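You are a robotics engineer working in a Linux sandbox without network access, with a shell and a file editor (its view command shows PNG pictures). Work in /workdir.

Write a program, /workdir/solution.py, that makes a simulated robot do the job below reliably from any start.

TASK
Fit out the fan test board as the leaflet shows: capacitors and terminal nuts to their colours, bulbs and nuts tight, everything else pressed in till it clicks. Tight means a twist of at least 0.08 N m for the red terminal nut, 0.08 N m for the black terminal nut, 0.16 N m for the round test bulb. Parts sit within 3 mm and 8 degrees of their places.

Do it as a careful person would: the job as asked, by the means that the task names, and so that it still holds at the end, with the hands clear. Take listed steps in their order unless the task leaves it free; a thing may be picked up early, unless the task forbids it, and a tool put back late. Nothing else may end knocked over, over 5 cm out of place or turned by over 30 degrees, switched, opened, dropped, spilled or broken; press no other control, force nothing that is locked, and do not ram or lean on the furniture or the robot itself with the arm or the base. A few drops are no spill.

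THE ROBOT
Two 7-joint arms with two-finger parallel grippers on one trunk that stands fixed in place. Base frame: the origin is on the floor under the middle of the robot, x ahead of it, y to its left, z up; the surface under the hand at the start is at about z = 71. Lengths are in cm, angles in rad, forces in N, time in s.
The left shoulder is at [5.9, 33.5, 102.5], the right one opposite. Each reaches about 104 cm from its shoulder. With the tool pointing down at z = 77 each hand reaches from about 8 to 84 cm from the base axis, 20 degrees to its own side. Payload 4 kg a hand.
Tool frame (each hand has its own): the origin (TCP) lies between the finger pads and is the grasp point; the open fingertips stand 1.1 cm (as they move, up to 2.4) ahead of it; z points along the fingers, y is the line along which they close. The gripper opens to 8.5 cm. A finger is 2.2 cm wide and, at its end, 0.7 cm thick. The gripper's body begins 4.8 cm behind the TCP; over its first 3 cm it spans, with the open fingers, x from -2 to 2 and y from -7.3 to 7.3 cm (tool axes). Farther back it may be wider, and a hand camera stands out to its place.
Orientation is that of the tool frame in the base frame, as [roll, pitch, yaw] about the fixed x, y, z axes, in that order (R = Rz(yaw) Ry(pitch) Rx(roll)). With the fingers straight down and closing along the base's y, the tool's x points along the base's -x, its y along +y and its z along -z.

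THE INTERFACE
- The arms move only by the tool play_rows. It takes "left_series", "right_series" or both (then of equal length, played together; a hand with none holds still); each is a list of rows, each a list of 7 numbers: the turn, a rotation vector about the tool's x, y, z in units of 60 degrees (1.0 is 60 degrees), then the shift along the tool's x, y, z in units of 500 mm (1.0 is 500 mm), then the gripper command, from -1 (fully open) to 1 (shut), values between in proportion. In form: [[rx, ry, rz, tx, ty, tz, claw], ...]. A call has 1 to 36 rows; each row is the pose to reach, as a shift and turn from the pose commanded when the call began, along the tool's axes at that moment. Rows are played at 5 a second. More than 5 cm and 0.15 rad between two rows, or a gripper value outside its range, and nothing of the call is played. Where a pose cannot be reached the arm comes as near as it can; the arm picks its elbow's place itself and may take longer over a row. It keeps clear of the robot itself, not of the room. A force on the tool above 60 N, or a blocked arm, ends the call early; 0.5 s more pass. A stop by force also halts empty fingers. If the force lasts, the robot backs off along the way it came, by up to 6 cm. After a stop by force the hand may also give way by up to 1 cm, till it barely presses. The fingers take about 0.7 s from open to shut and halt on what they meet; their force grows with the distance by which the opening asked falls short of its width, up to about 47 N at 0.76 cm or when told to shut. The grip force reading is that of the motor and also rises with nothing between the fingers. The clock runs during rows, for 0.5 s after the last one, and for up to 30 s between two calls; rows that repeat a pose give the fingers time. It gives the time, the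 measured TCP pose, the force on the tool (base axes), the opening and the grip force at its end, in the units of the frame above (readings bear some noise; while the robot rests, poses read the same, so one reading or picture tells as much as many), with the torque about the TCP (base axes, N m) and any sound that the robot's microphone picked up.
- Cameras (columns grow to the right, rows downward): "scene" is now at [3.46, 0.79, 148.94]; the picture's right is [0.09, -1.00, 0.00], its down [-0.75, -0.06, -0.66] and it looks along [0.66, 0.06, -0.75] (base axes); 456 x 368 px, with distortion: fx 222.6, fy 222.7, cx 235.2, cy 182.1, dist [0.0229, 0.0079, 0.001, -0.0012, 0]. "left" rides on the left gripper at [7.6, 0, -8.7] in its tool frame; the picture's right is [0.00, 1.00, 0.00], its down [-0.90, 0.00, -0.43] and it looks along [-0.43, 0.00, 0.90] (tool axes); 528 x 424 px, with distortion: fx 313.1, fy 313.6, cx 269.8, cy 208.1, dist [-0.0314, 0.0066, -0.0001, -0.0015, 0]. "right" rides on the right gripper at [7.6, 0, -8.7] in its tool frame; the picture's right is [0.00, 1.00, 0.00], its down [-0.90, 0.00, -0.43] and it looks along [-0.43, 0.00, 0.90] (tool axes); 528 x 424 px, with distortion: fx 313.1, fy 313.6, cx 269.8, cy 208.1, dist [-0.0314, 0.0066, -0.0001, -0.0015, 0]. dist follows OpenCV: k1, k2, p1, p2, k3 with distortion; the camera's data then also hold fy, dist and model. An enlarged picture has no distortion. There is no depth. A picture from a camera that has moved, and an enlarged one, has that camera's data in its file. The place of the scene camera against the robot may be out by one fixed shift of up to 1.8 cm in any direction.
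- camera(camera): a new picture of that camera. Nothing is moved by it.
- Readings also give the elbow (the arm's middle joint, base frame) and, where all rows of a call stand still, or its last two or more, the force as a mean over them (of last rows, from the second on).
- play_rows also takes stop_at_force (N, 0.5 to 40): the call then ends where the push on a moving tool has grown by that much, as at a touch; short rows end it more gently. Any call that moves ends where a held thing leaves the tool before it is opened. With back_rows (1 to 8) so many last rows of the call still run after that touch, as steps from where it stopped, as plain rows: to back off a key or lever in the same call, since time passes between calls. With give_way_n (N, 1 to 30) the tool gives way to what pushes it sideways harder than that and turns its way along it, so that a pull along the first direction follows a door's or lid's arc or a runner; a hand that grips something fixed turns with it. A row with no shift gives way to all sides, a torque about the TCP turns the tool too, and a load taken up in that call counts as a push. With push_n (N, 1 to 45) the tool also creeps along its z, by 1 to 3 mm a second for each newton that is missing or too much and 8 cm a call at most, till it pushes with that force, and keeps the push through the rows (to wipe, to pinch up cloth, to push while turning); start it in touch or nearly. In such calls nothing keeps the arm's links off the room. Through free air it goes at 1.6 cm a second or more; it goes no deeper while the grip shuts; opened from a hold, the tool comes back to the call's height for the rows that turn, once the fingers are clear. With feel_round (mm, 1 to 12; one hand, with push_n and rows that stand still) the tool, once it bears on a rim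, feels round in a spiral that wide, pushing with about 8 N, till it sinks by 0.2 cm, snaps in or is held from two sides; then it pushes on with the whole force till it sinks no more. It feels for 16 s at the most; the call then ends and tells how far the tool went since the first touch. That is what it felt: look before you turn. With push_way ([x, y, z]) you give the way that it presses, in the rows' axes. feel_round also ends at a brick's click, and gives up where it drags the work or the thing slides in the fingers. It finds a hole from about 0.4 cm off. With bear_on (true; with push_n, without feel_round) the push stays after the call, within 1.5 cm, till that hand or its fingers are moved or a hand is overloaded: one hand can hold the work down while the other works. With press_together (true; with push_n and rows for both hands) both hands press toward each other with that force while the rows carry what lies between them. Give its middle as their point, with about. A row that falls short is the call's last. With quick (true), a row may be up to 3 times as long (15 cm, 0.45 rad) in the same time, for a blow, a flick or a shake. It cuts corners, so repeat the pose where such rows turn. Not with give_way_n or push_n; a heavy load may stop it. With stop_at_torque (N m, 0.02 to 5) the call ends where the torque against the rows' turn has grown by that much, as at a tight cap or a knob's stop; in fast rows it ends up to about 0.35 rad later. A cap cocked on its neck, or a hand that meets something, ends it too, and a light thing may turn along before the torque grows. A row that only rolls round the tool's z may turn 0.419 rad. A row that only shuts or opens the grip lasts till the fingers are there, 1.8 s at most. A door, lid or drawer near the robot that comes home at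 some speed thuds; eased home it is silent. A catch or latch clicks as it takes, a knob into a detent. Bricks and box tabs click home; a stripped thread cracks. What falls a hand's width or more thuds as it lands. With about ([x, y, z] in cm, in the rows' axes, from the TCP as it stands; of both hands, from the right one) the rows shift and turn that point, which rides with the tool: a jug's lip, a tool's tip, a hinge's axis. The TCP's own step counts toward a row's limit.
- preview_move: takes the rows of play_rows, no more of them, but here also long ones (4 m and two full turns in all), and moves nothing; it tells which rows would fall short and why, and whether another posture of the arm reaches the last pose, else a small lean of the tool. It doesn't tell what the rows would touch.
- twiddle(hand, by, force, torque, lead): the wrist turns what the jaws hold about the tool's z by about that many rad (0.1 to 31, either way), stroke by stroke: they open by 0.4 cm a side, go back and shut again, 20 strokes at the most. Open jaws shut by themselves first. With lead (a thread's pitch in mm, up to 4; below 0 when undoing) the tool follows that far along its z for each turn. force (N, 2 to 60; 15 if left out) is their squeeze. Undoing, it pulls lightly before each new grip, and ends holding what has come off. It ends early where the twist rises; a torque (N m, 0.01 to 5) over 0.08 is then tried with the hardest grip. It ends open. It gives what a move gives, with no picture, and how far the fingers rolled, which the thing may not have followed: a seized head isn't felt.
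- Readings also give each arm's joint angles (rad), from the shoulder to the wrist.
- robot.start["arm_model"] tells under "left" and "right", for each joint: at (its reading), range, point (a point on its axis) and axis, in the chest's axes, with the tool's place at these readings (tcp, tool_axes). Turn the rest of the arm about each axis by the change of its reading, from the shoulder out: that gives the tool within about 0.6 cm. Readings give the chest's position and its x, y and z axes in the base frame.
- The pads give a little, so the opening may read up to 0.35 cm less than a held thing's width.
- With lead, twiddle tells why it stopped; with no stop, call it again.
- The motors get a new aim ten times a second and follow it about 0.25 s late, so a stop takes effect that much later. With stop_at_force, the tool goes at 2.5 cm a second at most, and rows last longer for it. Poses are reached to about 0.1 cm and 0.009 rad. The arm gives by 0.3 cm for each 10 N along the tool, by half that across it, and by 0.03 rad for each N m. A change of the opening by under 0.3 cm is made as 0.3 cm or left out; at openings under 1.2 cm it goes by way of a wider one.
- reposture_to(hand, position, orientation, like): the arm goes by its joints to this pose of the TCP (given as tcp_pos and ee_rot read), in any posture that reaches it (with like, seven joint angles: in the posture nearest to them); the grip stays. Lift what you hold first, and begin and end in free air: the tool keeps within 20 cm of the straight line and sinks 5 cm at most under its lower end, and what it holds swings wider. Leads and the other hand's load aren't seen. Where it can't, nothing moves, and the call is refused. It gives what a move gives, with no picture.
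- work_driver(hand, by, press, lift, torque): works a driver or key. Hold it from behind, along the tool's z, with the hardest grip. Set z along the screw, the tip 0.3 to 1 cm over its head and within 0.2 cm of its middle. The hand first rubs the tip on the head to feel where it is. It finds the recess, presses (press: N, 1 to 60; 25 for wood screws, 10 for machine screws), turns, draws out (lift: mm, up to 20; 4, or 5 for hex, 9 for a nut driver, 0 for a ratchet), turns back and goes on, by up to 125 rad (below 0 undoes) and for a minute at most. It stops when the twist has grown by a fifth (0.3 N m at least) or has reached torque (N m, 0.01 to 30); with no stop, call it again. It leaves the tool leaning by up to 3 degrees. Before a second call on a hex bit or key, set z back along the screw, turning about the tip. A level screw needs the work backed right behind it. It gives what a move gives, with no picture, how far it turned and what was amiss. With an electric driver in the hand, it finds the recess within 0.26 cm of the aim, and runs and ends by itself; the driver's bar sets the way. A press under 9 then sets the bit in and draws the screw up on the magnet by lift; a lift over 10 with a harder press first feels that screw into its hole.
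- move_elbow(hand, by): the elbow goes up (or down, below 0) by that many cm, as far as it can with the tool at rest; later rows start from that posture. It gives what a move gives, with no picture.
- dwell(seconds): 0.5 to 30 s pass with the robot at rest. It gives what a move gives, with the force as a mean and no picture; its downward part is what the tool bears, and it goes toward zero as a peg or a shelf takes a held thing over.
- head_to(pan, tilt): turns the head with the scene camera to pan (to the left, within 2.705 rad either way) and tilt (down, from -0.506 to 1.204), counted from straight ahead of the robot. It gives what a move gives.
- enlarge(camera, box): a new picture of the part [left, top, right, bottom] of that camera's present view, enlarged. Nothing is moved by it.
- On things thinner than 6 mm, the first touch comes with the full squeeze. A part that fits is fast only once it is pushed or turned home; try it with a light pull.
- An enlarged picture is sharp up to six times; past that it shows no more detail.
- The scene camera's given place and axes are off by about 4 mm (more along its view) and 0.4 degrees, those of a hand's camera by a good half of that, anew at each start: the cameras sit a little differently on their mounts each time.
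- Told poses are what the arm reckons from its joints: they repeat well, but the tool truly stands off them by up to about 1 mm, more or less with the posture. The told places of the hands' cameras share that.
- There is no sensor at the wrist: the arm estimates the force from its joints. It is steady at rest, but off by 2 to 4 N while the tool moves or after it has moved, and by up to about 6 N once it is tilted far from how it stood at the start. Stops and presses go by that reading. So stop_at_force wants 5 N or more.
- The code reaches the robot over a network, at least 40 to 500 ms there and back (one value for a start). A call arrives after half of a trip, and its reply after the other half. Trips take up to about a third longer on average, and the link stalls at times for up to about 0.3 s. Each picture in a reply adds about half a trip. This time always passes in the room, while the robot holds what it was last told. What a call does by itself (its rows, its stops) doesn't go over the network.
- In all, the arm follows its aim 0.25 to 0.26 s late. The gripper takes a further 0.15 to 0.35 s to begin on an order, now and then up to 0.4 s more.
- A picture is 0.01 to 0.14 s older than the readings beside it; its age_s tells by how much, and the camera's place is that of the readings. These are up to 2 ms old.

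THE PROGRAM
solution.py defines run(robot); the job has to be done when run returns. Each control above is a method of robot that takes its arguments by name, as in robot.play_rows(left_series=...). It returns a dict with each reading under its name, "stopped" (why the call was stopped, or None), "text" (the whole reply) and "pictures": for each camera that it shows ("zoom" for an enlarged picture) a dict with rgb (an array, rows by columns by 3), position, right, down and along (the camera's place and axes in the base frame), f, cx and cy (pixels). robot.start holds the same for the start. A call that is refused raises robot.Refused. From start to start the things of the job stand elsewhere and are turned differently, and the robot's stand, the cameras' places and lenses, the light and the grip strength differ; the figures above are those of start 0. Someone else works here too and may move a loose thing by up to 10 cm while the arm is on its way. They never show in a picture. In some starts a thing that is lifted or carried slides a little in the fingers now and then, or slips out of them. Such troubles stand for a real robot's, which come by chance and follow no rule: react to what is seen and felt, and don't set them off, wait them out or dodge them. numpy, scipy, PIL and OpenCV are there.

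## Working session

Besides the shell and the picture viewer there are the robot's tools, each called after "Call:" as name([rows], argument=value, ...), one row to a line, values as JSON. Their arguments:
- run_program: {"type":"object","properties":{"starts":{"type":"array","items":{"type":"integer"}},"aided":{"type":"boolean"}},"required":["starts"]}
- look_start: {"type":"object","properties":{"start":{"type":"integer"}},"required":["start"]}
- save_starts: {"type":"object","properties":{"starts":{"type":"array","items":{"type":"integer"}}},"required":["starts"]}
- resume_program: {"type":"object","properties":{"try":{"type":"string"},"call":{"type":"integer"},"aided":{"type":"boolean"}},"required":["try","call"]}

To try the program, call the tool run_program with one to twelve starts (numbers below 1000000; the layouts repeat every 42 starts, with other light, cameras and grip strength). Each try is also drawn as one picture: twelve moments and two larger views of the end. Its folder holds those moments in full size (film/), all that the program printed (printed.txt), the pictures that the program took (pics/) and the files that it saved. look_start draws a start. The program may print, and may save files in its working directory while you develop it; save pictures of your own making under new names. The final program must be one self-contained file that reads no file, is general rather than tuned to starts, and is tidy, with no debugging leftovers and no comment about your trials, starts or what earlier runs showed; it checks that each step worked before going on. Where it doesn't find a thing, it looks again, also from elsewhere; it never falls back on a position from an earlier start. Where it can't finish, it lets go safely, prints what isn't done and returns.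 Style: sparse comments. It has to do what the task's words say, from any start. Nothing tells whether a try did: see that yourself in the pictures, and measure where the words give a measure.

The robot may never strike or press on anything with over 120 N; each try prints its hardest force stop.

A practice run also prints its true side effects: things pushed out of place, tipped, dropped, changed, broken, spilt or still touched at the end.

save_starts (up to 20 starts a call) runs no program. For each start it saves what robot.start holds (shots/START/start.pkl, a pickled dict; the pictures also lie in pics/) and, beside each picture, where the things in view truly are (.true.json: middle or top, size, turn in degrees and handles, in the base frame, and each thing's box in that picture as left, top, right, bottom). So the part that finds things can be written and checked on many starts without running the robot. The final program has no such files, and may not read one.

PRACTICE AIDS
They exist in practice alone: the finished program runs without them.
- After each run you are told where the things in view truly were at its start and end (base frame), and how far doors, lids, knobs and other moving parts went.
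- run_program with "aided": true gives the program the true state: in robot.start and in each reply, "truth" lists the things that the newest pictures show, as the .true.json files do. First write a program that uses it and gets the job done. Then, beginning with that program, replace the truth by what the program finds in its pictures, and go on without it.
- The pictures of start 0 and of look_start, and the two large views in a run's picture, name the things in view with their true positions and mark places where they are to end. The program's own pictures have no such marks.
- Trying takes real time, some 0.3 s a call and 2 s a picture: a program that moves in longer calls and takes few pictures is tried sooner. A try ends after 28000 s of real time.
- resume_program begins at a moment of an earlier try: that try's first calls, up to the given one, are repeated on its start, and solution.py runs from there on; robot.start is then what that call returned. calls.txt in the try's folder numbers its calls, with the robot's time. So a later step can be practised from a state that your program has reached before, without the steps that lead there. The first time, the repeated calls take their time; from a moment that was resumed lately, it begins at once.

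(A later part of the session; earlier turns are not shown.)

```bash
cd /workdir && cat tmp/ends.py tmp/order.py; cat dev/f_plan.py
```

```text
import sys,glob,numpy as np,cv2
from PIL import Image,ImageDraw
runs=sorted(glob.glob(f'/workdir/runs/{sys.argv[1]}_start*'),key=lambda r:int(r.split('start')[-1]))
if len(sys.argv)>2: runs=[r for r in runs if r.split('start')[-1] in sys.argv[2:]]
cols=3 if len(runs)>4 else 2
W,H=(520,340) if cols==3 else (780,510)
out=Image.new('RGB',(W*cols,H*((len(runs)+cols-1)//cols)))
for k,r in enumerate(runs):
    im=Image.open(sorted(glob.glob(r+'/film/11_*.png'))[0]).convert('RGB')
    a=np.asarray(im).astype(float)+10
    rg,gb=np.log(a[...,0]/a[...,1]),np.log(a[...,1]/a[...,2])
    m=((rg>0.7)&(a[...,0]>130)&(abs(gb)<0.35)).astype(np.float32); m[:120]=0; m[270:]=0; m[:,:200]=0; m[:,440:]=0
    ys,xs=np.nonzero(m)
    cx,cy=(np.median(xs)-6,np.median(ys)-4) if len(xs) else (320,190)
    c=im.crop((int(cx-78),int(cy-51),int(cx+78),int(cy+51))).resize((W,H),Image.BICUBIC)
    ImageDraw.Draw(c).text((4,4),r.split('/')[-1],fill=(255,255,0))
    out.paste(c,(W*(k%cols),H*(k//cols)))
out.save('/workdir/tmp/a.png')
import sys, glob, json, os, numpy as np
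sys.path.insert(0, '/workdir')
import solution as S
from PIL import Image
RUN = sys.argv[1]; B = eval(sys.argv[2])
J = S.jobs()
for s, (x, y, a) in B.items():
    r = f'/workdir/runs/{RUN}_start{s}'
    board = S.pose(S.about(S.EZ, a * S.DEG), (x, y, 75.5))
    spots = np.array([S.apply(board @ j.seat, j.depth * S.EZ) for j in J])
    t = {int(l.split()[0]): float(l.split()[1]) for l in open(r + '/calls.txt') if l.split()[0].isdigit()}
    seq, plain = [], []
    for f in sorted(glob.glob(r + '/pics/*.json'), key=lambda f: int(os.path.basename(f).split('_')[0])):
        n = int(os.path.basename(f).split('_')[0]); d = json.load(open(f))
        if 'zoom' not in f:
            if n > 60: plain.append(n)
            continue
        w, h = Image.open(f[:-4] + 'png').size
        ray = np.array(d['along']) + np.array(d['right']) * (w / 2 - d['cx']) / d['f'] + np.array(d['down']) * (h / 2 - d['cy']) / d['f']
        ray /= np.linalg.norm(ray); v = spots - d['position']
        off = np.linalg.norm(np.cross(v, ray), axis=1); k = int(off.argmin())
        if off[k] < 0.9 and v[k] @ ray < 24: seq.append((k, n))
    order = [k for i, (k, n) in enumerate(seq) if i == 0 or seq[i - 1][0] != k]
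    looks = [round(t.get(n, -1)) for i, n in enumerate(plain) if i == 0 or n - plain[i - 1] > 8]
    print(s, ' '.join(map(str, order)), '| searches', len(looks))


# ---------------------------------------------------------------- grasps and routes

@functools.lru_cache(None)
def hand_cloud(width, slack):
    """Points on the hand when its fingers stand slack off a part of this width; the coarsest come first."""
    corners, rest = [], []
    boxes = hand_boxes(width + 2 * slack)
    for k, (size, centre, R) in enumerate(boxes + hand_boxes(width)[0:12:6]):
        finger, pad = k < 12 or k >= len(boxes), k % 6 < 2 and k < 12 or k >= len(boxes)
        half = size / 2 + (0 if pad else 0.15 if finger else 0.5)
        counts = np.ceil(2 * half / (0.45 if pad else 1.1 if finger else 2.6)).astype(int) + 1
        steps = np.array(list(itertools.product(*[np.linspace(-1, 1, n) for n in counts])))
        outer = (np.abs(steps) == 1).sum(1)
        P = centre + steps * half @ R.T
        shown = (P[:, 2] > -21) & (P[:, 2] > -0.5 if k >= len(boxes) else True)
        corners.append(P[shown & (outer == 3)])
        rest.append(P[shown & (outer < 3) & (outer >= (2 if finger else 1))])
    return np.float32(np.vstack(corners + rest))


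def hand_distance(width, P):
    """How far the points, given in the tool frame, keep from the hand."""
    P = np.float32(P)
    P[..., 1] = np.abs(P[..., 1])
    return np.min([(np.abs((P - np.float32(c)) @ np.float32(R)) - np.float32(size / 2)).max(-1).min(-1)
                   for size, c, R in hand_boxes(width)[6:]], 0)


class Relief:
    """A height map of the bench, also grown sideways by some margins."""

    CELL, SIZE = 0.1, np.array([800, 1300])
    MARGINS = ((0.1, 0.12, np.inf), (0.3, 0.2, 1.2), (0.55, 0.25, 0.35))

    def __init__(self, bench, *skip):
        self.corner, self.inland = bench.origin[:2, 3] - (32, 62), bench.origin[:2, 3] - (8, 35)
        self.top = np.full(self.SIZE, bench.table, np.float32)
        for shape, T in bench.things(*skip) + bench.traces():
            for planes, corners in zip(shape.hulls, shape.corners):
                V, n = (apply(T, corners)[:, :2] - self.corner) / self.CELL, planes[:, :3] @ T[:3, :3].T
                low, high = (np.int32(v).clip(0, self.SIZE - 1) for v in (V.min(0), V.max(0) + 2))
                x, y = (self.corner[k] + self.CELL * np.arange(low[k], high[k]) - T[k, 3] for k in (0, 1))
                roof, floor = np.full((2, len(x), len(y)), 999.0) * [[[1]], [[-1]]]
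                for (a, b, c), d in zip(n, planes[:, 3]):
                    z = T[2, 3] - (a * x[:, None] + b * y + d) / (c if abs(c) > 1e-4 else 1e-4)
                    np.minimum(roof, z, roof) if c > -1e-4 else np.maximum(floor, z, floor)
                cells = self.top[low[0]:high[0], low[1]:high[1]]
                np.maximum(cells, np.where(roof >= floor, roof, 0), cells, casting="unsafe")
        self.layers = [cv2.dilate(self.top, self.brush(r)) for r, _, _ in self.MARGINS]
        self.wide = cv2.dilate(self.top, np.ones((31, 31), np.uint8))

    def brush(self, radius):
        return cv2.getStructuringElement(cv2.MORPH_ELLIPSE, (2 * round(radius / self.CELL) + 1,) * 2)

    def relax(self, by):
        """Lets the fingers brush against things, for a part that cannot be had otherwise."""
        self.layers[0] = cv2.erode(self.top, self.brush(by)) - 0.5 * by

    def cells(self, P):
        i, j = (np.int32((P[..., k] - np.float32(self.corner[k])) / self.CELL + 0.5).clip(0, self.SIZE[k] - 1)
                for k in (0, 1))
        return i * int(self.SIZE[1]) + j

    def crowding(self, T, cloud):
        """The cost of how near the cloud comes to things at each pose; infinite if it touches."""
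        cost = np.zeros(len(T))
        for k in range(0, len(T), 400):
            P = apply(np.float32(T[k:k + 400]), cloud)
            cells = self.cells(P)
            for layer, (_, above, price) in reversed(list(zip(self.layers, self.MARGINS))):
                cost[k:k + 400][(P[..., 2] < layer.take(cells) + above).any(1)] = price
        return cost

    def lift(self, T, cloud, room=1.5):
        """How far each pose has to rise to pass over everything with room to spare."""
        P = apply(np.float32(T), cloud)
        return (self.wide.take(self.cells(P)) + room - P[..., 2]).max(-1).clip(0)


class Grasps:
    """Tool poses in a part's frame, with the width between the pads and how poor each hold is."""

    def __init__(self, G, width, flaw):
        self.G, self.width, self.flaw = (np.array(a, float) for a in (G, width, flaw))

    def __getitem__(self, k):
        return Grasps(self.G[k], self.width[k], self.flaw[k])

    def __len__(self):
        return len(self.G)


# Per pair of faces: closing axis, width, height of their middle, half extents, least share under the pads, flaw.
JAWS = {"rocker": [(EX, 4.0, 1.3, (0, 1.05, 1.25), 0, 0), (EY, 2.2, 1.3, (1.95, 0, 1.25), 0, 0),
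                   (EZ, 3.1, 1.55, (1.0, 0.8, 0), 0.6, 2.5)],
        "regulator": [(EX, 4.0, 1.3, (0, 2.15, 1.25), 0, 0), (EY, 4.4, 1.3, (1.95, 0, 1.25), 0, 0)],
        "knob": [(EY, 2.54, 0.85, (0, 0, 0.75), 0.5, 0), (EZ, 1.8, 0.9, (0.8, 0.8, 0), 0.5, 1)],
        "lens": [(EY, 1.7, 1.5, (0, 0, 0.5), 0.6, 0), (EY, 1.2, 0.5, (0, 0, 0.4), 0.6, 0.3),
                 (EZ, 2.6, 1.3, (0.3, 0.3, 0), 0.8, 2.5)],
        "capacitor": [(EY, 2.4, 2.2, (0, 0, 2.2), 0.2, 0), (EZ, 4.6, 2.3, (0.8, 0.8, 0), 0.6, 1)],
        "fuse": [(EX, 4.6, 0.7, (0, 0.7, 0.4), 0.6, 0), (EY, 2.0, 0.7, (2.0, 0, 0.4), 0.3, 0),
                 (EY, 1.2, 1.75, (1.4, 0, 0.35), 0.45, 0.6), (EZ, 3.5, 0.65, (1.1, 0.3, 0), 0.8, 3.5)],
        "link": [(EX, 3.2, 1.1, (0, 0.45, 0.85), 0.45, 0), (EY, 1.4, 1.1, (1.35, 0, 0.85), 0.25, 0),
                 (EZ, 3.5, 0.45, (1.0, 0.3, 0), 0.9, 3.5)],
        "nut": [(EY, 2.44, 0.8, (0, 0, 0.8), 0.45, 0), (EZ, 1.6, 0.8, (0.8, 0.8, 0), 0.5, 1)],
        "bulb": [(EY, 4.5, 5.35, (0.7, 0, 0.7), 1, 0), (EY, 2.6, 1.4, (0, 0, 0.9), 0.6, 0),
                 *[(about(EX, a * DEG) @ EY, 4.5, 5.35, (0.4, 0, 0.4), 1, 2) for a in (-35, -18, 18, 35)]]}


@functools.lru_cache(None)
def grasps_of(family):
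    shape, found = next(k.shape for k in KINDS.values() if k.family == family), []
    for axis, width, height, half, least, flaw in JAWS[family]:
        patch = np.unique(np.array(list(itertools.product(np.linspace(-1, 1, 13), repeat=3))) * half, axis=0)
        tip, own = fingertip(width), []
        fingers = np.array(list(itertools.product(np.linspace(-1.2, 1.2, 9), (width / 2, -width / 2),
                                                  tip + 0.1 - np.arange(0, 4, 0.3))))
        fingers = np.vstack([fingers, hand_cloud(width, 0.0)[:120]])
        for a in np.arange(0, 360, 15) * DEG:
            R = frame(about(axis, a) @ (-EZ if axis is EX else np.cross(axis, EX)), axis)
            u, _, v = (patch @ R).T
            for depth, aside in itertools.product((0.35, 0.6, 0.85, 1.1, 1.4, 1.8, 2.3), np.arange(-3, 4) * 0.45):
                within = np.abs(u - aside) < 1.06
                front = v[within].min(initial=9) + depth
                under = within & (v < front)
                if under.mean() >= max(least, 0.01) and front < v.max() + 0.9:
                    G = pose(R, height * EZ + R @ (aside, 0, front - tip))
                    if shape.distance(apply(G, fingers)).min() > -0.04:
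                        off = 0.3 * abs(u[under].mean() - aside) + 0.1 * abs(aside) + 0.15 / (front - v[under].mean())
                        own.append((G, np.hypot(u[under].std(), v[under].std()), off + 1.2 * (depth < 0.5)))
        firmest = min(0.7, max(o[1] for o in own))
        found += [(G, width, flaw + off + 2 * max(0, 1 - firm / firmest) ** 2) for G, firm, off in own]
    return Grasps(*zip(*found))


def makeshift_grasps(shape, T):
    """All pinches from above that would lift a part lying at T, be it by a corner or a pin."""
    P = np.stack(np.meshgrid(*[np.arange(a, b + 0.05, 0.11) for a, b in zip(shape.low, shape.high)]), -1)
    P, up, found = P[np.abs(shape.distance(P) + 0.04) < 0.06], T[2, :3], []
    for yaw, tilt, roll in itertools.product(range(0, 180, 12), range(-45, 46, 15), (0, -14, 14)):
        R = T[:3, :3].T @ about(EZ, yaw * DEG) @ about(EX, roll * DEG) @ about(EY, tilt * DEG) @ FINGERS_DOWN
        Q = P @ R
        x, y, z = Q.T
        for aside in np.arange(x.min() - 0.5, x.max() + 0.6, 0.35):
            outward = np.abs(x - aside) - 1.1
            for front in z[outward < 0].min() + np.array([0.45, 0.7, 1.0, 1.5, 2.1]):
                inset = np.minimum(-outward, front - z)
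                under, well_under = Q[inset > 0], y[inset > 0.25]
                if len(well_under) < 15:
                    continue
                low, high = under[:, 1].min(), under[:, 1].max()
                slope = max(high - well_under.max(), well_under.min() - low) / 0.25
                if slope > 0.6 or not 1 < high - low < 7.8:
                    continue
                touch = under[under[:, 1] > high - 0.1].mean(0) - under[under[:, 1] < low + 0.1].mean(0)
                askew, way = np.hypot(touch[0], touch[2]) / touch[1], up @ R
                passed = y[(np.abs(x - way[0] - aside) < 1.1) & (z - way[2] < front)]
                if askew < 0.4 and np.all((passed > low - 0.1) & (passed < high + 0.1)):
                    width = round(5 * (high - low + 0.05)) / 5
                    G = pose(R, R @ (aside, (low + high) / 2, front - fingertip(width)))
                    flaw = 3 * slope + 4 * askew + 0.5 / inset.max() ** 2
                    found += [(G @ twin, width, flaw) for twin in pose(yaws(180))]
    return found


def single(grasp):
    return Grasps([grasp.G], [grasp.width], [grasp.flaw])


class Step:
    """A move with a part: what to do, by which arm, with which grasp, where; and the cost of its whole route."""

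    def __init__(self, cost=np.inf, action=None, arm=None, grasp=None, T=None, slack=0.5):
        self.cost, self.arm, self.grasp, self.T, self.slack = cost, arm, grasp, T, slack
        self.action = action if np.isfinite(cost) else None

    def __lt__(self, other):
        return self.cost < other.cost


GAZE = np.array([-0.43, 0, 0.903])
HANDOVER, SET_DOWN = 2.2, 2.6


def straight_up(T):
    """The way out from between a tool's fingers that is nearest to upward."""
    y = T[..., :3, 1]
    return unit(EZ - y * y[..., 2:])


def hold_costs(arm, relief, poses, grasps, lean=50, care=1.0, slacks=(0.5, 0.3, 0.17)):
    """The cost of each grasp on the part at each pose, and the slack that the fingers may have there."""
    T = poses[:, None] @ grasps.G
    tilt, slant = np.arccos(-T[..., 2, 2].clip(-1, 1)) / DEG, np.arccos(-(T[..., 2, :3] @ GAZE).clip(-1, 1)) / DEG
    awkward = 0.6 * (tilt / 40) ** 2 + 0.5 * ((slant - 40).clip(0) / 25) ** 2
    cost = grasps.flaw + care * awkward + 4 * T[..., 2, 1] ** 2
    cost[(tilt > lean) | (np.abs(T[..., 2, 1]) > 0.55)] = np.inf
    slack, use = np.zeros(cost.shape), np.isfinite(cost)
    if use.any():
        strain = arm.link.solve(T[use])[1]
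        cost[use] += np.where(strain < 0.85, 1.3 * strain ** 2, np.inf)
    for width in np.unique(grasps.width):
        use = np.isfinite(cost) & (grasps.width == width)
        U, crowd, room = T[use], np.full(use.sum(), np.inf), np.zeros(use.sum())
        for k, s in enumerate(slacks):
            cloud, todo = hand_cloud(width, s), np.nonzero(crowd > 0.7 * k * k)[0]
            todo = todo[np.isfinite(relief.crowding(U[todo], cloud[:160]))]
            price = relief.crowding(U[todo], cloud) + 0.7 * k * k
            aslant = np.abs(U[todo, 2, 1]) > 0.1
            above = U[todo[aslant]]
            above[:, :3, 3] += 1.2 * straight_up(above)
            price[aslant] += relief.crowding(above, cloud)
            better = price < crowd[todo]
            crowd[todo[better]], room[todo[better]] = price[better], s
        cost[use] += crowd
        slack[use] = room
    return cost, slack


def relay(kind, givers, giving, takers, taking):
    """The cheapest way to pass the part between two hands: the cost, the giver's index and the taker's grasp."""
    twins = kind.twins[::6] if kind.round else kind.twins
    i, j = (np.argsort(c)[:n][np.isfinite(np.sort(c)[:n])] for c, n in ((giving, 90), (taking, 90)))
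    i, j, k = (a.ravel() for a in np.meshgrid(i, j, np.arange(len(twins))))
    offset = inv(givers.G[i]) @ twins[k] @ takers.G[j]
    apart = np.arccos(offset[:, 2, 2].clip(-1, 1)) / DEG
    bound = giving[i] + taking[j] + HANDOVER + ((apart - 115) / 70) ** 2
    order = np.array([n for n in np.argsort(bound) if apart[n] > 74], int)
    best = np.inf, None, None
    for batch in np.split(order, np.arange(250, len(order), 250)):
< truncated lines 276-323 >
... of the table and the mats, and what it costs that they are uneven, hemmed in or out of the way."""
        relief, top = self.relief, self.relief.top
        spots = apply(self.bench.origin, np.array([(x, y, 0) for x in np.arange(-18, 9) for y in np.arange(-44, 45)]))
        steps = cv2.morphologyEx(top, cv2.MORPH_GRADIENT, np.ones((3, 3), np.uint8))
        level, room = (cv2.distanceTransform(np.uint8(free), cv2.DIST_L2, 5).take(relief.cells(spots)) * relief.CELL
                       for free in (steps < 0.2, top < self.bench.table + 1.2))
        spots[:, 2] = top.take(relief.cells(spots))
        return spots, (5 * (self.kind.shape.reach + 0.5 - level).clip(0) - room.clip(0, 6.5) + 20 * (room == 0)
                       + 0.2 * (np.abs(spots[:, 0] - 53) - 10).clip(0))

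    def clearing(self, between_arms=False):
        """A level spot with room around it: near the part, or where both arms reach it."""
        spots, cost = self.spots
        far = 0.2 * np.abs(spots[:, 1]) if between_arms else 0.06 * np.linalg.norm(spots - self.here, axis=1)
        return spots[(cost + far).argmin()]

    def resting(self, rest, spot):
        """The part in this rest on the spot, in twelve turns."""
        R, shape = yaws(30) @ rest, self.kind.shape
        return pose(R, spot + EZ * ((shape.middle - shape.points) @ rest[2]).max() - R @ shape.middle)

    def seat_costs(self):
        return {arm: self.seating(arm, self.grasps)[0] for arm in self.arms}

    def stands(self):
        """Where the part may be stood upright, and the cost of going on from there."""
        plate = apply(self.bench.board, np.array([-6.8, -2.5, 0]))
        is_free = np.ptp(self.relief.top.take(self.relief.cells(grid(plate, self.kind.shape.reach + 0.7, 0.15)))) < 0.1
        spots = plate if is_free else self.clearing(), self.clearing(True)
        poses = np.vstack([self.resting(UPRIGHT, spot) for spot in spots])
        onward = np.full(len(poses), np.inf)
        for arm in self.arms:
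            good = np.argsort(self.seat_costs[arm])[:40]
            cost = hold_costs(arm, self.relief, poses, self.grasps[good], slacks=(0.5,))[0] + self.seat_costs[arm][good]
            onward = np.minimum(onward, cost.min(1))
        onward = onward.reshape(2, -1, 1 if self.kind.round else 6)
        return poses, SET_DOWN + (onward.min(1, keepdims=True) + np.zeros(onward.shape) + [[[0]], [[0.6]]]).ravel()

    def standing(self, arm, grasps):
        if self.kind.family not in ("rocker", "regulator", "knob", "capacitor", "nut"):
            return np.full(len(grasps), np.inf), np.zeros((len(grasps), 4, 4))
        poses, onward = self.stands
        cost = hold_costs(arm, self.relief, poses, grasps, 47, 1.5, (0.5,))[0] + onward[:, None]
        return cost.min(0), poses[cost.argmin(0)]

    def ending(self, arm):
        """For each grasp, the cost of going on without another handover."""
        if arm not in self.ends:
            cost = self.seat_costs[arm].copy()
            if cost.min() > SET_DOWN + self.seat_costs[self.other(arm)].min() - 1:
                firm = np.nonzero(self.grasps.flaw < 0.8)[0]
                cost[firm] = np.minimum(cost[firm], self.standing(arm, self.grasps[firm])[0])
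            self.ends[arm] = cost
        return self.ends[arm]

    def onward(self, arm, grasps, costs):
        """Of these grasps at these costs, the one with the cheapest route: its index and the step that follows."""
        other = self.other(arm)
        cost, poses = self.seating(arm, grasps)
        k = (cost + costs).argmin()
        best = Step(cost[k] + costs[k], "insert", arm, grasps[k], poses[k]), k
        if best[0].cost > costs.min() + SET_DOWN + 0.5:
            cost, poses = self.standing(arm, grasps)
            k = (cost + costs).argmin()
            best = min(best, (Step(cost[k] + costs[k], "set down", arm, grasps[k], poses[k]), k))
        if best[0].cost > costs.min() + HANDOVER + 0.5:
            cost, k, taken = relay(self.kind, grasps, costs, self.grasps, self.ending(other))
            best = min(best, (Step(cost, "hand over", other, taken), k))
        if best[0].cost > costs.min() + 2 * HANDOVER + self.ending(arm).min() + 1.5:
            level = np.round(self.grasps.G[:, 2, 2], 2)
            middle = [np.where((level == z) & (self.grasps.width == w), self.grasps.flaw, np.inf).argmin()
                      for z in (1, 0.87, 0.5, 0) for w in np.unique(self.grasps.width)]
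            for m in set(middle):
                between_hands = self.grasps[[m]]
                cost, k, taken = relay(self.kind, grasps, costs, between_hands, between_hands.flaw)
                if cost + HANDOVER < best[0].cost:
                    cost = relay(self.kind, between_hands, np.array([cost]), self.grasps, self.ending(arm))[0]
                    best = min(best, (Step(cost, "hand over", other, taken), k))
        return best

    def picks(self, arm, T):
        """The ways for an arm to take the part where it lies."""
        if self.kind.round and abs(T[2, 2]) < 0.995:
            T = pose(frame(T[:3, 2], np.cross(EZ, T[:3, 2])), T[:3, 3])
        poses = T @ self.kind.twins
        cost, slack = hold_costs(arm, self.relief, poses, self.grasps)
        twin = cost.argmin(0)
        cost, slack = cost.min(0), slack[twin, np.arange(len(twin))]
        use = np.argsort(cost)[:min(150, np.isfinite(cost).sum())]
        return self.grasps[use], cost[use], poses[twin[use]], slack[use]

    def from_rest(self, T):
        best = Step()
        for arm in self.arms:
            grasps, costs, poses, slack = self.picks(arm, T)
            if len(costs) and costs.min() < best.cost:
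                step, k = self.onward(arm, grasps, costs)
                if step < best:
                    best = Step(step.cost, "pick", arm, grasps[k], poses[k], slack[k])
        return best

    def from_hand(self, arm):
        """The next step with the held part; a grasp that is nearly as planned goes on as planned."""
        step = self.onward(arm, single(arm.grasp), np.zeros(1))[0]
        if np.all(np.less(gap(arm.grasp.G, arm.planned.G), (0.35, 0.12))):
            planned = self.onward(arm, single(arm.planned), np.full(1, 1.5))[0] if step.cost > HANDOVER else step
            step = min(step, planned)
        return step

    def aside(self, arm, grasp):
        """How to put the part down out of the way, in whichever rest is easiest."""
        poses, spot = [], self.clearing(self.part.setbacks % 2 == 1)
        for rest in self.kind.rests:
            spun = rest @ yaws(5 if self.kind.round else 180)
            poses.append(self.resting(spun[(spun[:, 2] @ grasp.G[:3, 2]).argmin()], spot))
        if self.kind.name == "bulb":
            holders = [self.bench.mats["left"] @ shift(*at, self.kind.in_holder) for at in HOLDERS["bulb"]]
            poses += [T @ self.kind.twins for T in holders
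                      if self.relief.top.take(self.relief.cells(T[:3, 3])) < T[2, 3] + 3]
        poses = np.vstack(poses)
        cost = hold_costs(arm, self.relief, poses, single(grasp), 60, slacks=(0.5,))[0][:, 0]
        return Step(cost.min(), "set down", arm, grasp, poses[cost.argmin()])

    def to_clearing(self):
        """How to take the part only to put it down elsewhere."""
        best = Step()
        for arm in self.arms:
            grasps, costs, poses, slack = self.picks(arm, self.part.T)
            for k in range(min(5, len(costs))):
                cost = costs[k] + self.aside(arm, grasps[k]).cost
                best = min(best, Step(cost, "shift", arm, grasps[k], poses[k], slack[k]))
        return best

    def rescue(self):
        """How to lift the part out of a tight spot by any pinch at all."""
        pinches, best = makeshift_grasps(self.kind.shape, self.part.T), Step()
        if not pinches:
            return best
        grasps = Grasps(*zip(*pinches))
        tried = sum(np.einsum("nij,ij->n", grasps.G[:, :3, :3], bad.G[:3, :3]) > 2.8 for bad in self.part.bad_holds)
        for arm in self.arms:
            (cost,), (slack,) = hold_costs(arm, self.relief, self.part.T[None], grasps)
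            k = (cost + tried).argmin()
            best = min(best, Step((cost + tried)[k], "shift", arm, grasps[k], self.part.T, slack[k]))
        return best

    def nudge(self):
        """A push with shut fingers that slides the part free: the arm, where the tool starts, and its way."""
        T, shape, crowded = self.part.T, self.kind.shape, Relief(self.bench)
        skin, tip = apply(T, shape.skin[:, :3]), Grasps([shift(z=-fingertip(0))], [0], [0])
        best = np.inf, None, None, None

        def caught(way):
            return (skin[:, 2] < self.relief.top.take(self.relief.cells(skin + way)) - 0.25).sum()

        for heading, arm in itertools.product(yaws(22.5), self.arms):
            leans = about(unit(np.cross(self.part.centre - arm.link.shoulder, EZ)), np.array([0, 20, 35]) * DEG)
            R = (leans[:, None] @ heading @ yaws(90) @ FINGERS_DOWN).reshape(-1, 3, 3)
            places = np.array(list(itertools.product(-np.arange(1, 5, 0.25), (0, -0.6, 0.6), (-0.45, 0.1))))
            starts = pose(R, (self.part.centre + places @ heading.T)[:, None]).reshape(-1, 4, 4)
            cost = hold_costs(arm, crowded, starts, tip, slacks=(0.0,))[0][:, 0]
            cost += np.repeat(np.abs(places) @ (1, 1, 0) + places[:, 2], len(R))
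            start = starts[cost.argmin()] @ tip.G[0]
            for far in (1.0, 2.0, 3.2):
                ways = np.outer(np.arange(0.2, far + 0.3, 0.2), heading[:, 0])
                if (cost.min() > best[0] or not np.isfinite(cost.min()) or max(map(caught, ways)) > caught(0) + 1
                        or np.isinf(self.relief.crowding(pose(None, ways) @ start, hand_cloud(0, 0.0))).any()):
                    break
                after = min(self.picks(a, moved(T, far * heading[:, 0]))[1].min(initial=8) for a in self.arms)
                best = min(best, (cost.min() + after + 0.3 * far, arm, start, ways[-1]), key=first_of)
        return best[1:]

    def meeting(self, giver, held, taker, taken):
        """Where to hold the part so that the other hand can take it."""
        zs = held.G[:3, 2], taken.G[:3, 2]
        own = frame(zs[0] - zs[1], zs[0] + zs[1] + 1e-3 * held.G[:3, 0])
        lines = [about(EZ, a * DEG) @ about(EX, b * DEG) @ EY * -giver.link.side
                 for a in (-30, 0, 30) for b in (-20, 0, 20)]
        R = (np.array([frame(line, -EZ) for line in lines])[:, None] @ yaws(20)).reshape(-1, 3, 3) @ own.T
        R = R[np.maximum(R[:, 2] @ zs[0], R[:, 2] @ zs[1]) < 0.15]
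        spots = apply(self.bench.origin, np.array([(x, y, 4) for x in (-9, -2) for y in (-23, -11, 0, 11, 23)]))
        T = pose(R, spots[:, None] - R @ self.kind.shape.middle).reshape(-1, 4, 4)
        hands = (giver, held, (0, 7)), (taker, taken, (0, 13))

        def strain(T):
            worst = np.array([arm.link.solve(T @ g.G @ shift(z=-back))[1] for arm, g, backs in hands for back in backs])
            return np.where(worst.max(0) < 0.85, (worst ** 2).sum(0), np.inf)

        T = T[np.argsort(strain(T))[:200]]
        T[:, 2, 3] += np.max([self.relief.lift(T @ g.G @ shift(z=-back), hand_cloud(float(g.width), 0.5))
                              for _, g, backs in hands for back in backs], 0)
        centre = apply(T, self.kind.shape.middle[None])[:, 0]
        below = self.relief.top.take(self.relief.cells(centre))
        cost = strain(T) + 0.06 * (centre[:, 2] - below) + 0.4 * (below > self.bench.table + 3) - 0.02 * centre[:, 0]
        return T[cost.argmin()] if np.isfinite(cost.min()) else None


def centred(width, z, tilts):
    """Tool poses that pinch a part's axis at height z from above, leaning by each of the tilts."""
    R = about(EY, np.array(tilts) * DEG) @ FINGERS_DOWN
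    return Grasps(pose(R, z * EZ - R[:, :, 2] * (fingertip(width) - 1.1)), np.full(len(R), width), np.zeros(len(R)))


TURNING = {"nut": centred(2.48, 1.4, [0]), "bulb": centred(4.5, 5.35, [0, 15, -15, 30, -30, 45, -45])}


def strokes(arm, relief, T, grasps):
    """The handiest stroke that screws in a part standing at T: its cost, its grasp, and its first and last turn."""
    poses = T @ pose(about(EZ, -np.arange(24) * 15 * DEG))
    cost, best = hold_costs(arm, relief, poses, grasps, 47, 1.0, (0.35,))[0], (np.inf, None, 0, 0)
    for k in range(len(grasps)):
        wrist = arm.link.solve(poses @ grasps.G[k])[0][:, 6]
        cost[~arm.link.is_steady(poses @ grasps.G[k]), k] = np.inf
        for first in range(24):
            run = (first + np.arange(21)) % 24
            fine = np.isfinite(cost[run, k]) & (np.abs(np.diff(wrist[run], prepend=wrist[first])) < 1)
            for n in range(3, np.argmin([*fine, False]) + 1):
                price = cost[run[:n], k].max() + 14 / n
                if price < best[0]:
                    best = price, grasps[k], -first * 15 * DEG, -(first + n - 1) * 15 * DEG
    return best


class Job:
    """A place on the board and its kind of part.

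    The heights are those of the part's foot: when it is home, when it meets the rim, how far below the rim it has
    surely entered, and how far above home it has surely been caught. A thread has a pitch, and a run in rad."""

    def __init__(self, name, x, y, home, rim, entry, catch, pitch=0.0, run=0.0):
        self.kind, self.seat, self.pitch, self.run = KINDS[name], shift(x, y, home), pitch, run
        self.depth, self.entry, self.catch = rim - home, entry, catch
        self.part, self.done, self.proud, self.turned, self.trouble = None, False, 0.0, 0.0, None

    def takes(self, kind, T, board):
        """Whether a part at this pose stands in this place."""
        T = inv(board @ self.seat) @ T
        return kind is self.kind and np.hypot(*T[:2, 3]) < 0.6 and -0.6 < T[2, 3] < self.depth + 0.6 and T[2, 2] > 0.9

    def receive(self, part, board):
        self.proud, self.turned = float(np.clip((inv(board @ self.seat) @ part.T)[2, 3], 0, self.depth)), 0.0
        self.part, part.bay, part.held = part, self.seat, False

    def __str__(self):
        return f"{self.kind.name} at ({self.seat[0, 3]:.1f}, {self.seat[1, 3]:.1f}) on the board"


def jobs():
    """The steps of the leaflet, in order."""
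    return [*[Job("rocker", 0, y, -1.1, 0, 0.3, -0.1) for y in BAYS],
            Job("regulator", 0, 11.2, -1.1, 0, 0.3, -0.1),
            Job("knob", 0, 11.2, 1.6, 2.7, 0.5, -0.3),
            Job("lens", 0, 5, -1.0, 0, 0.45, -0.3),
            *[Job(c + " capacitor", ROW, y, 0.1, 1.4, 0.5, 0.0) for c, y in zip(RING_COLOURS, BAYS)],
            *[Job("fuse", -ROW, y, 1.4, 2.5, 0.3, 0.1) for y in FUSE_BAYS],
            *[Job("link", -ROW, y, 0.25, 1.3, 0.5, -0.3) for y in BAYS[:2]],
            *[Job(c + " nut", -ROW, y, 0.55, 1.8, 0.3, 0.35, 0.12, 35) for c, y in TERMINALS.items()],
            *[Job("bulb", ROW, y, 0.8, 2.95, 0.85, 0.35, 0.36, 17) for y in SOCKETS]]
```

```bash
cd /workdir && sed -n 1,400p dev/g_job.py
```

```text
# ---------------------------------------------------------------- the job

# Per side, from the bench's middle: where the camera stands, what it looks at, and how the hand is turned.
SURVEY = {"right": [((-20, -30, 32), (-9, -30), 0), ((-4, -42, 32), (-7, -32), 0), ((3, -40, 32), (11, -32), 0),
                    ((-8, -32, 32), (11, -30), 0), ((1, -20, 32), (10, -28), 0), ((1, -26, 32), (-7, -28), 0),
                    ((-12, -12, 32), (-11, -18), 0), ((-8, -8, 32), (0, 0), 70), ((-3, -2, 19), (-1, -6), 85),
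                    ((-8, -2, 32), (0, 0), -70), ((-3, -8, 19), (-1, -4), -85)],
          "left": [((-20, 30, 32), (-9, 30), 0), ((-4, 42, 32), (-7, 32), 0), ((-4, 38, 32), (6, 32), 0),
                   ((2, 22, 32), (5, 30), 0), ((1, 26, 32), (-7, 28), 0), ((-10, 24, 32), (4, 30), 0),
                   ((-12, 12, 32), (-11, 18), 0), ((-8, 8, 32), (0, 0), -70), ((-3, -2, 19), (-1, 2), -85),
                   ((-8, 2, 32), (0, 0), 70), ((-3, 4, 19), (-1, 0), 85)]}
STOCK = {"right": list(KINDS)[:8], "left": list(KINDS)[8:]}
ON_TABLE = belief((1, 1, 0.02), (0.001, 0.001, 0.1))
TROUBLE = (Setback, ArithmeticError, LookupError, ValueError)


def squeeze(kind, width):
    """The opening to ask for: shut, but gentle on glass."""
    return width - 0.6 if kind.name == "bulb" and width > 2.8 else 0.0


def on_table(T):
    """The board's pose, level and standing on the table."""
    return pose(frame(EZ, T[:3, 1]), (*T[:2, 3], TABLE_HEIGHT + BOARD_HEIGHT))


def swivel(T, axis, by):
    """Poses that turn the tool clockwise about an upright axis."""
    n = int(abs(by) / 0.12) + 1
    return [pose(about(EZ, -by * k / n), axis) @ moved(T, -axis) for k in range(1, n + 1)]


class Fitter:
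    def __init__(self, robot):
        self.robot, self.jobs, self.readings = robot, jobs(), dict(robot.start, clicked=False)
        self.arms = [Arm(robot, side, self.readings) for side in ("left", "right")]
        self.bench = Bench(self.jobs)

    @property
    def clicked(self):
        return self.readings["clicked"]

    def other(self, arm):
        return self.arms[self.arms[0] is arm]

    def go(self, arm, goal, relief, opening=None, needed=True):
        """Takes an arm to the goal, with the other one out of its way unless that holds a part."""
        if not self.other(arm).part:
            self.other(arm).park(relief)
        if opening is not None:
            arm.rise(relief)
            arm.opening = opening
        if not arm.travel(goal, relief) and needed:
            raise Setback(f"the {arm.side} arm does not reach its goal")

    def view_from(self, arm, eye, target, relief, roll=0):
        self.go(arm, arm.viewpoint(eye, target, relief, roll), relief, needed=False)
        return arm.view()

    # ------------------------------------------------------------ finding things

    def find_board(self):
        """Finds the board, the right mat and the leaflet roughly with the head's camera."""
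        picture, (pan, tilt) = self.robot.start["pictures"]["scene"], self.robot.start["head pan, tilt"]
        found = []
        for aside in (0, 0.3, -0.3, 0.6, -0.6):
            view = View(picture, balance=white_balance(picture["rgb"]))
            found.append((*locate(BOARD, "plate", on_table(shift(62, 0)), [view], 24, 180), view))
            note('board', found[-1][0], found[-1][1][:3, 3], RATIO)  #D
            if found[-1][0] > 0.2:
                break
            for arm in self.arms:
                arm.move(moved(arm.T, arm.rest[:3, 3] - arm.T[:3, 3]))
            self.robot.head_to(pan=pan + aside, tilt=tilt)
            picture = self.robot.camera(camera="scene")["pictures"]["scene"]
        score, board, view = max(found, key=first_of)
        if score < 0.1:
            raise Setback("the board is not to be found")
        self.bench.board = on_table(board)
        beside = shift(*on_table(board)[:3, 3] + MAT_PLACES["right"])
        self.bench.take_bearings(locate(MATS["right"], "mat", beside, [view], 12, 12, [(BOARD, board)])[1])
        behind = moved(self.bench.origin, LEAFLET_PLACE)
        score, leaflet = locate(LEAFLET, "white", behind, [view], 9, 12, [(BOARD, board)])
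        self.bench.leaflet = moved(leaflet if score > 0.2 else behind, -EX)  # a little nearer, to be safe
        note('origin', self.bench.origin[:3, 3], 'leaflet', score, (leaflet - self.bench.origin)[:2, 3])  #D

    def calibrate(self, arm, views):
        """Fits the board together with the error of the camera's mount, and takes the plate as a grey card."""
        before = views[0].T
        board = locate(BOARD, "plate", self.bench.board, [views[k] for k in (6, 7, 9)], 4, 6)[1]
        for spans in ((0.8, 0.6, 0.45, 0.3), (0.3, 0.2, 0.15, 0.1)):
            board = fit(BOARD, on_table(board), views, spans, ON_TABLE, every=2, mount=belief(0.3, 0.004))
        arm.mount = arm.mount @ inv(before) @ views[0].T
        plate = apply(board, BOARD.skin[BOARD.skin[:, 6] == COLOURS.index("plate"), :3])
        light = np.log(np.vstack([v.colours(plate[v.clear(plate, [])]) for v in views]) + 1)
        arm.balance = np.exp((-0.045, 0, 0.043) - np.median(light - light.mean(1, keepdims=True), 0))
        for view in views:
            view.rgb *= np.float32(arm.balance)
        self.bench.board = on_table(board)
        note('calib', arm.side, (inv(before) @ views[0].T)[:3, 3], rotvec((inv(before) @ views[0].T)[:3, :3]) / DEG, board[:3, 3], eul(board), judge(BOARD, board, views))  #D

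    def survey(self, arm):
        bench, relief = self.bench, Relief(self.bench)
        views = [self.view_from(arm, apply(bench.origin, np.array(eye)),
                                apply(bench.origin, np.array([*target, -BOARD_HEIGHT])), relief, roll)
                 for eye, target, roll in SURVEY[arm.side]]
        self.calibrate(arm, views)
        beside = moved(bench.origin, MAT_PLACES[arm.side])
        bench.mats[arm.side] = locate(MATS[arm.side], "mat", beside, views[:6], 7, 180, [(BOARD, bench.board)])[1]
        before = bench.origin
        bench.take_bearings(bench.mats["right"])
        bench.leaflet = bench.origin @ inv(before) @ bench.leaflet
        note('mat', bench.mats[arm.side][:3, 3], RATIO, 'origin', bench.origin[:3, 3])  #D
        bench.sort_out(views, bench.origin[:3, 3] + (0, 24 * arm.link.side, 0), 26, STOCK[arm.side], False)
        note('found', *[f'{p.kind.name[:5]}{p.centre.round(1)}{p.score:.2f}' if p.T is not None else p.kind.name + ' MISSING' for p in bench.parts if p.kind.name in STOCK[arm.side]])  #D
        snap('survey', views[:7], bench.things())  #D

    def take_stock(self):
        if restore(self): return  #D
        self.find_board()
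        for arm in reversed(self.arms):
            self.survey(arm)

    def inspect(self, spot, radius):
        """Looks at a patch of the bench from four sides and brings what is known of it up to date."""
        bench, relief = self.bench, Relief(self.bench)
        spot = np.array([*spot[:2], bench.table])
        arm = self.arms[int(spot[1] < 0)]
        arm.rise(relief)
        arm.opening = 8.5
        views = [self.view_from(arm, spot + (x, y, 22 + radius), spot, relief)
                 for x, y in ((-13, 0), (-3, -10), (4, 0), (-3, 10))]
        others = bench.things()[1:]
        board = fit(BOARD, on_table(bench.board), views, (0.8, 0.6, 0.45, 0.3, 0.2, 0.15), ON_TABLE, others, 2)
        if judge(BOARD, board, views, others) > max(0.2, judge(BOARD, bench.board, views, others)) + 0.05:
            note('  board moved', (board - bench.board)[:3, 3], eul(board))  #D
            bench.board = on_table(board)
        bench.check_mats(views, spot)
        bench.sort_out(views, spot, radius, KINDS, True)
        note('inspect', spot, 'missing', [p.kind.name for p in bench.parts if p.T is None and p.bay is None])  #D
        snap('inspect', views, bench.things())  #D

    def seek(self, part):
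        """Looks for a missing part all over the bench, first where it is likeliest."""
        near = part.last_seen
        if near is None:
            near = apply(self.bench.origin, np.array([0, 28 if part.kind.name in STOCK["left"] else -28, 0]))
        spots = [apply(self.bench.origin, np.array([x, y, 0])) for x in (-11, 7) for y in (-38, -19, 0, 19, 38)]
        for spot in sorted(spots, key=lambda s: np.linalg.norm(s - near)):
            self.inspect(spot, 13)
            if any(p.kind is part.kind for p in self.bench.loose()):
                return
        self.bench.false_finds.clear()
        for alike in self.bench.loose():
            if alike.kind.colour == part.kind.colour:  # it may be the missing part, taken for another
                alike.lose()
        raise Missing(f"no {part.kind.name} is to be found")

    def check_grasp(self, arm):
        """Measures how the part sits in the fingers; tells whether that is much as it was taken to be."""
        part, kind, others, believed = arm.part, arm.part.kind, self.bench.things(), arm.load
        view = arm.view(apply(believed, kind.shape.middle), kind.shape.reach + 0.7)
        doubt, expected = arm.doubt, [believed] + [arm.T @ inv(arm.planned.G)] * (arm.doubt == "failed")
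        if doubt != "new":
            expected[0] = view.T @ inv(arm.sight[0].T) @ arm.sight[1]
            if has_slid(kind.shape, *arm.sight, view):
                doubt = "knocked" if doubt else "slid"
            if doubt and kind.name == "bulb" and arm.width < 3.6:
                doubt = "swung"
        found = fit_held(kind, expected, arm.T, arm.width, view, others, doubt)
        T = right_way_round(part, found, view, others)
        note('  in hand', judge(kind.shape, T, [view], others, kind.colour), arm.doubt, doubt, np.round(GATE, 2) if arm.doubt != 'new' else '', np.round(RATIO, 1), (apply(T, kind.shape.middle) - apply(believed, kind.shape.middle)) @ arm.T[:3, :3], (rotvec(T[:3, :3] @ believed[:3, :3].T) @ arm.T[:3, :3] / DEG).round(1), 'SLID' * int(doubt != arm.doubt or np.any(np.greater(kind.differ(believed, T), (0.17, 0.06)))))  #D
        snap('hand', [view], [(kind.shape, T)], others)  #D
        arm.grasp, arm.doubt = Grasps(inv(T) @ arm.T, arm.grasp.width, arm.grasp.flaw), None
        if doubt not in (None, "touched") or T is not found:
            arm.sight = view, T
        if T is not found:
            arm.planned = arm.grasp
        return np.all(np.less(kind.differ(believed, T), (0.3, 0.1)))

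    def check_board(self, arm, job, radius):
        """Measures where the board is, around the job's place and as this camera sees it."""
        bench = self.bench
        held = [(arm.part.shape, arm.load)] if arm.part else []
        view = arm.view(apply(bench.board @ job.seat, job.depth * EZ), radius, held)
        others = bench.things()[1:]
        score, board, wide = 0.0, bench.board, (0.7, 0.5, 0.35) if radius > 5 else ()
        for turned in (0, -4, 4, -9, 9) if wide else (0,):
            T = on_table(bench.board @ job.seat @ pose(about(EZ, turned * DEG)) @ inv(job.seat))
            T = close_fit(BOARD, T, view, others, belief((1, 1, 0.04), (0.002, 0.002, 0.02)), wide)
            score, board = max((score, board), (judge(BOARD, T, [view], others) - 0.08 * bool(turned), T), key=first_of)
            if score > 0.4:
                break
        note('  board', score, (board @ job.seat - bench.board @ job.seat)[:3, 3], eul(board)[2])  #D
        snap('board', [view], [(BOARD, board), *held], others)  #D
        if score > 0.15:
            bench.board = board
        elif wide:
            self.find_board_again(arm)

    def find_board_again(self, arm):
        bench, relief, before = self.bench, Relief(self.bench), self.bench.board
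        views = [self.view_from(arm, before[:3, 3] + (-8, y, 36), before[:3, 3], relief) for y in (-6, 6)]
        score, board = locate(BOARD, "plate", on_table(before), views, 13, 30, bench.things()[1:])
        note('  board again', score, board[:3, 3], eul(board))  #D
        if score > 0.15:
            bench.board = on_table(board)
        raise Setback("the board was not where it had been")

    # ------------------------------------------------------------ moving parts

    def shut(self, arm, part, grasp):
        """Closes the fingers on a part; tells whether they found its width."""
        arm.grip(squeeze(part.kind, grasp.width))
        if not -0.4 < arm.width - grasp.width < 0.3:
            note('  BAD WIDTH', arm.width, grasp.width)  #D
            arm.grip(max(arm.width, grasp.width) + 0.6)
            part.bad_holds.append(grasp)
            return False
        arm.part, arm.grasp, arm.planned, arm.doubt = part, grasp, grasp, "new"
        part.held = part.handled = True
        return True

    def let_go(self, arm, slack=0.4):
        arm.part = None
        arm.grip(arm.width + 2 * slack)

    def draw_out(self, arm):
        arm.move(moved(arm.T, 2.2 * straight_up(arm.T)), 0.6)

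    def reach_down(self, arm, goal, relief):
        """Brings the open fingers down round a part; tells whether nothing was in their way."""
        near = moved(goal, 1.8 * straight_up(goal))
        self.go(arm, moved(near, EZ * max(0.8, relief.lift(near, arm.cloud(), 0.7))), relief)
        return arm.creep(near) and arm.creep(goal, 0.3)

    def pick(self, part, step):
        """Takes a part, unless a close look shows it so far off that the step has to be planned anew."""
        arm, kind, relief, others = step.arm, part.kind, Relief(self.bench), self.bench.things(part)
        opening, watch = step.grasp.width + 2 * step.slack, step.T @ step.grasp.G @ shift(z=-5.5)
        self.go(arm, moved(watch, EZ * relief.lift(watch, hand_cloud(float(step.grasp.width), 0.5))), relief, opening)
        view = arm.view(part.centre, kind.shape.reach + 2)
        tries = [close_fit(kind.shape, step.T, view, others, belief((0.5, 0.5, 0.07), (0.07, 0.07, 0.3)), wide)
                 for wide in ((), (0.45, 0.35, 0.3))]
        T = right_way_round(part, max(tries, key=lambda U: support(kind.shape, U, view, others)), view, others)
        note('  sees', judge(kind.shape, T, [view], others, kind.colour), np.round(kind.differ(step.T, T), 2))  #D
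        snap('pick', [view], [(kind.shape, T)], others)  #D
        score = judge(kind.shape, T, [view], others, kind.colour)
        if score < max(0.1, DOUBTFUL / (1 + part.setbacks)):
            self.bench.miss(part, score)
            raise Setback(f"the {kind.name} is not where it was")
        part.T = T
        if np.any(np.greater(kind.differ(step.T, T), np.array([0.35, 0.12]) * (0.3 + 1.4 * step.slack))):
            return
        if not (self.reach_down(arm, T @ step.grasp.G, relief) and self.shut(arm, part, step.grasp)):
            self.draw_out(arm)
            part.bad_holds.append(step.grasp)
            self.bench.miss(part, score)
            raise Setback(f"the fingers missed the {kind.name}")
        arm.grasp = Grasps(step.grasp.G @ shift(*(inv(T @ step.grasp.G) @ arm.T)[:3, 3] * (1, 0, 1)),
                           step.grasp.width, step.grasp.flaw)
        self.check_grasp(arm)
        self.draw_out(arm)
        arm.rise(Relief(self.bench))

    def aim(self, giver, taker, grasp):
        """Where the taker has to go, by its own view of the part, and the grasp that it gets there."""
        kind, shape, believed = giver.part.kind, giver.part.shape, giver.load
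        view = taker.view(apply(believed, shape.middle), shape.reach + 1.5, [giver.blind])
        T = close_fit(shape, believed, view, (), belief((0.15, 0.15, 0.07), 0.015, view.T[:3, :3]), (0.3,))
        note('  taker sees', judge(shape, T, [view], (), kind.colour), (apply(T, shape.middle) - apply(believed, shape.middle)) @ taker.T[:3, :3])  #D
        snap('taker', [view], [(shape, T)])  #D
        if judge(shape, T, [view], (), kind.colour) > 0.25:
            return T @ grasp.G, grasp
        if kind.name != "bulb" or giver.width > 3.6:
            return believed @ grasp.G, grasp
        T = fit_held(kind, [believed], giver.T, giver.width, view, (), "swung")
        note('  SWUNG', judge(shape, T, [view], (), kind.colour), np.round(kind.differ(T, believed), 2))  #D
        goal = moved(believed @ grasp.G, apply(T, shape.globe[1]) - apply(believed, shape.globe[1]))
        return goal, Grasps(inv(T) @ goal, grasp.width, grasp.flaw)

    def hand_over(self, giver, step, planner):
        taker, part, relief = step.arm, giver.part, planner.relief
        spot = planner.meeting(giver, giver.grasp, taker, step.grasp)
        if spot is None:
            part.bad_holds.append(step.grasp)
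            raise Setback("the hands cannot meet")
        self.go(giver, spot @ giver.grasp.G, relief)
        if not self.check_grasp(giver):
            return
        self.go(taker, giver.load @ step.grasp.G @ shift(z=-13), relief, step.grasp.width + 0.9)
        taker.move(giver.load @ step.grasp.G @ shift(z=-5), 2, stop_at_force=10)
        goal, grasp = self.aim(giver, taker, step.grasp)
        if not (taker.creep(goal @ shift(z=-2)) and taker.creep(goal, 0.3) and self.shut(taker, part, grasp)):
            taker.move(goal @ shift(z=-12), 1.5)
            taker.park(relief)
            part.bad_holds.append(step.grasp)
            raise Setback(f"the {taker.side} hand missed the {part.kind.name}")
        self.let_go(giver)
        giver.move(giver.T @ shift(z=-10), 1.2)
        giver.park(relief)
        self.check_grasp(taker)

    def set_down(self, arm, step, relief):
        part = arm.part
        self.go(arm, moved(step.T @ arm.grasp.G, 2.5 * EZ), relief)
        self.check_grasp(arm)
        if arm.creep(moved(step.T @ arm.grasp.G, 0.5 * EZ)):
            arm.creep(moved(step.T @ arm.grasp.G, -0.6 * EZ), 0.12, 6)
        part.T, part.held = moved(arm.load, EZ * (step.T - arm.load)[2, 3]), False
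        self.let_go(arm, 0.5)
        self.draw_out(arm)

    def put_aside(self, arm):
        """Puts the held part down out of the way: in a proper rest if it can, else just as it hangs."""
        part = arm.part
        planner = Planner(self.arms, self.bench, part, None)
        step = planner.aside(arm, arm.grasp)
        plan_note(None, step)  #D
        if step.action:
            return self.set_down(arm, step, planner.relief)
        goal = pose(FINGERS_DOWN, planner.clearing())
        self.go(arm, moved(goal, EZ * planner.relief.lift(goal, arm.cloud())), planner.relief)
        arm.creep(goal, 0.2, 6)
        part.T, part.held = arm.load, False
        part.lose()
        self.let_go(arm, 0.8)
        self.draw_out(arm)

    def nudge(self, part, planner):
        """Slides a hemmed-in part free; tells whether there was a way to."""
        arm, start, way = planner.nudge()
        if arm is None:
            return False
        note(' > nudge', arm.side, start[:3, 3], way)  #D
        relief = Relief(self.bench)
        self.go(arm, moved(start, EZ * relief.lift(start, hand_cloud(0, 0.0))), relief, 0.0)
        if arm.creep(start, 0.3):
            arm.creep(moved(start, way), 0.2, 10)
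            arm.move(moved(arm.T, -0.4 * unit(way)))
        part.T = moved(part.T, way)
        part.lose()
        return True

    # ------------------------------------------------------------ fitting parts

    def height(self, arm, job):
        """How far the held part's foot is above the rim of its place."""
        return (inv(self.bench.board @ job.seat) @ arm.load)[2, 3] - job.depth

    def has_entered(self, arm, job, pressed=False):
        """Whether the held part stands in its place, neither on the rim nor deeper than it could be."""
        T = inv(self.bench.board @ job.seat) @ arm.load
        return ((-0.3 if pressed else job.catch) < T[2, 3] < job.depth - job.entry
                and np.hypot(*T[:2, 3]) < 0.75 and angle(T[:3, 2], EZ) < 15 * DEG)

    def insert(self, arm, job, step, relief):
        """Starts the held part into its place; tells whether it stayed in the fingers as planned."""
        bench, seat = self.bench, inv(self.bench.board) @ step.T

        def over(height):
            return bench.board @ shift(z=job.depth + height) @ seat @ arm.grasp.G

        self.go(arm, over(2.5 + relief.lift(over(2.5), arm.cloud(), 0.7)), relief)
        if not self.check_grasp(arm):
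            return False
        self.check_board(arm, job, 8)
        for attempt in range(3):
            if not arm.creep(over(0.8)):
                break
            if not self.check_grasp(arm):
                arm.rise(relief)
                return False
            self.check_board(arm, job, 4.5)
            arm.move(over(0.45))
            arm.move(over(0.25))
            note('  aim', (arm.T - over(0.25))[:3, 3], gap(arm.T, over(0.25))[1] / DEG)  #D
            arm.creep(over(-job.depth - 0.2), 0.12)
            note('  TOUCH', job.kind.name, self.height(arm, job), 'of', job.depth, (arm.T - over(0))[:2, 3])  #D
            if 0.33 < self.height(arm, job) < 0.75:  # the rim was met early
                arm.lower_load(self.height(arm, job) - 0.15)
            if self.height(arm, job) > -job.entry and not self.clicked:
                arm.push(10, [arm.T] * 5, feel_round=3 + attempt)
                arm.press(3)
                note('  FELT', self.height(arm, job), (arm.T - over(0))[:2, 3])  #D
                if self.has_entered(arm, job) and not self.clicked:
                    arm.doubt = "touched"
                    self.check_grasp(arm)
            if self.clicked and not job.pitch or self.has_entered(arm, job):
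                return True
            arm.doubt = "failed"
            arm.move(moved(arm.T, EZ * max(0.5, 0.3 - self.height(arm, job))), 0.5)
        raise Setback(f"the {job.kind.name} does not go in")

    def leave_in_place(self, arm, job):
        arm.part.T = arm.load
        job.receive(arm.part, self.bench.board)
        self.let_go(arm, 0.35)
```

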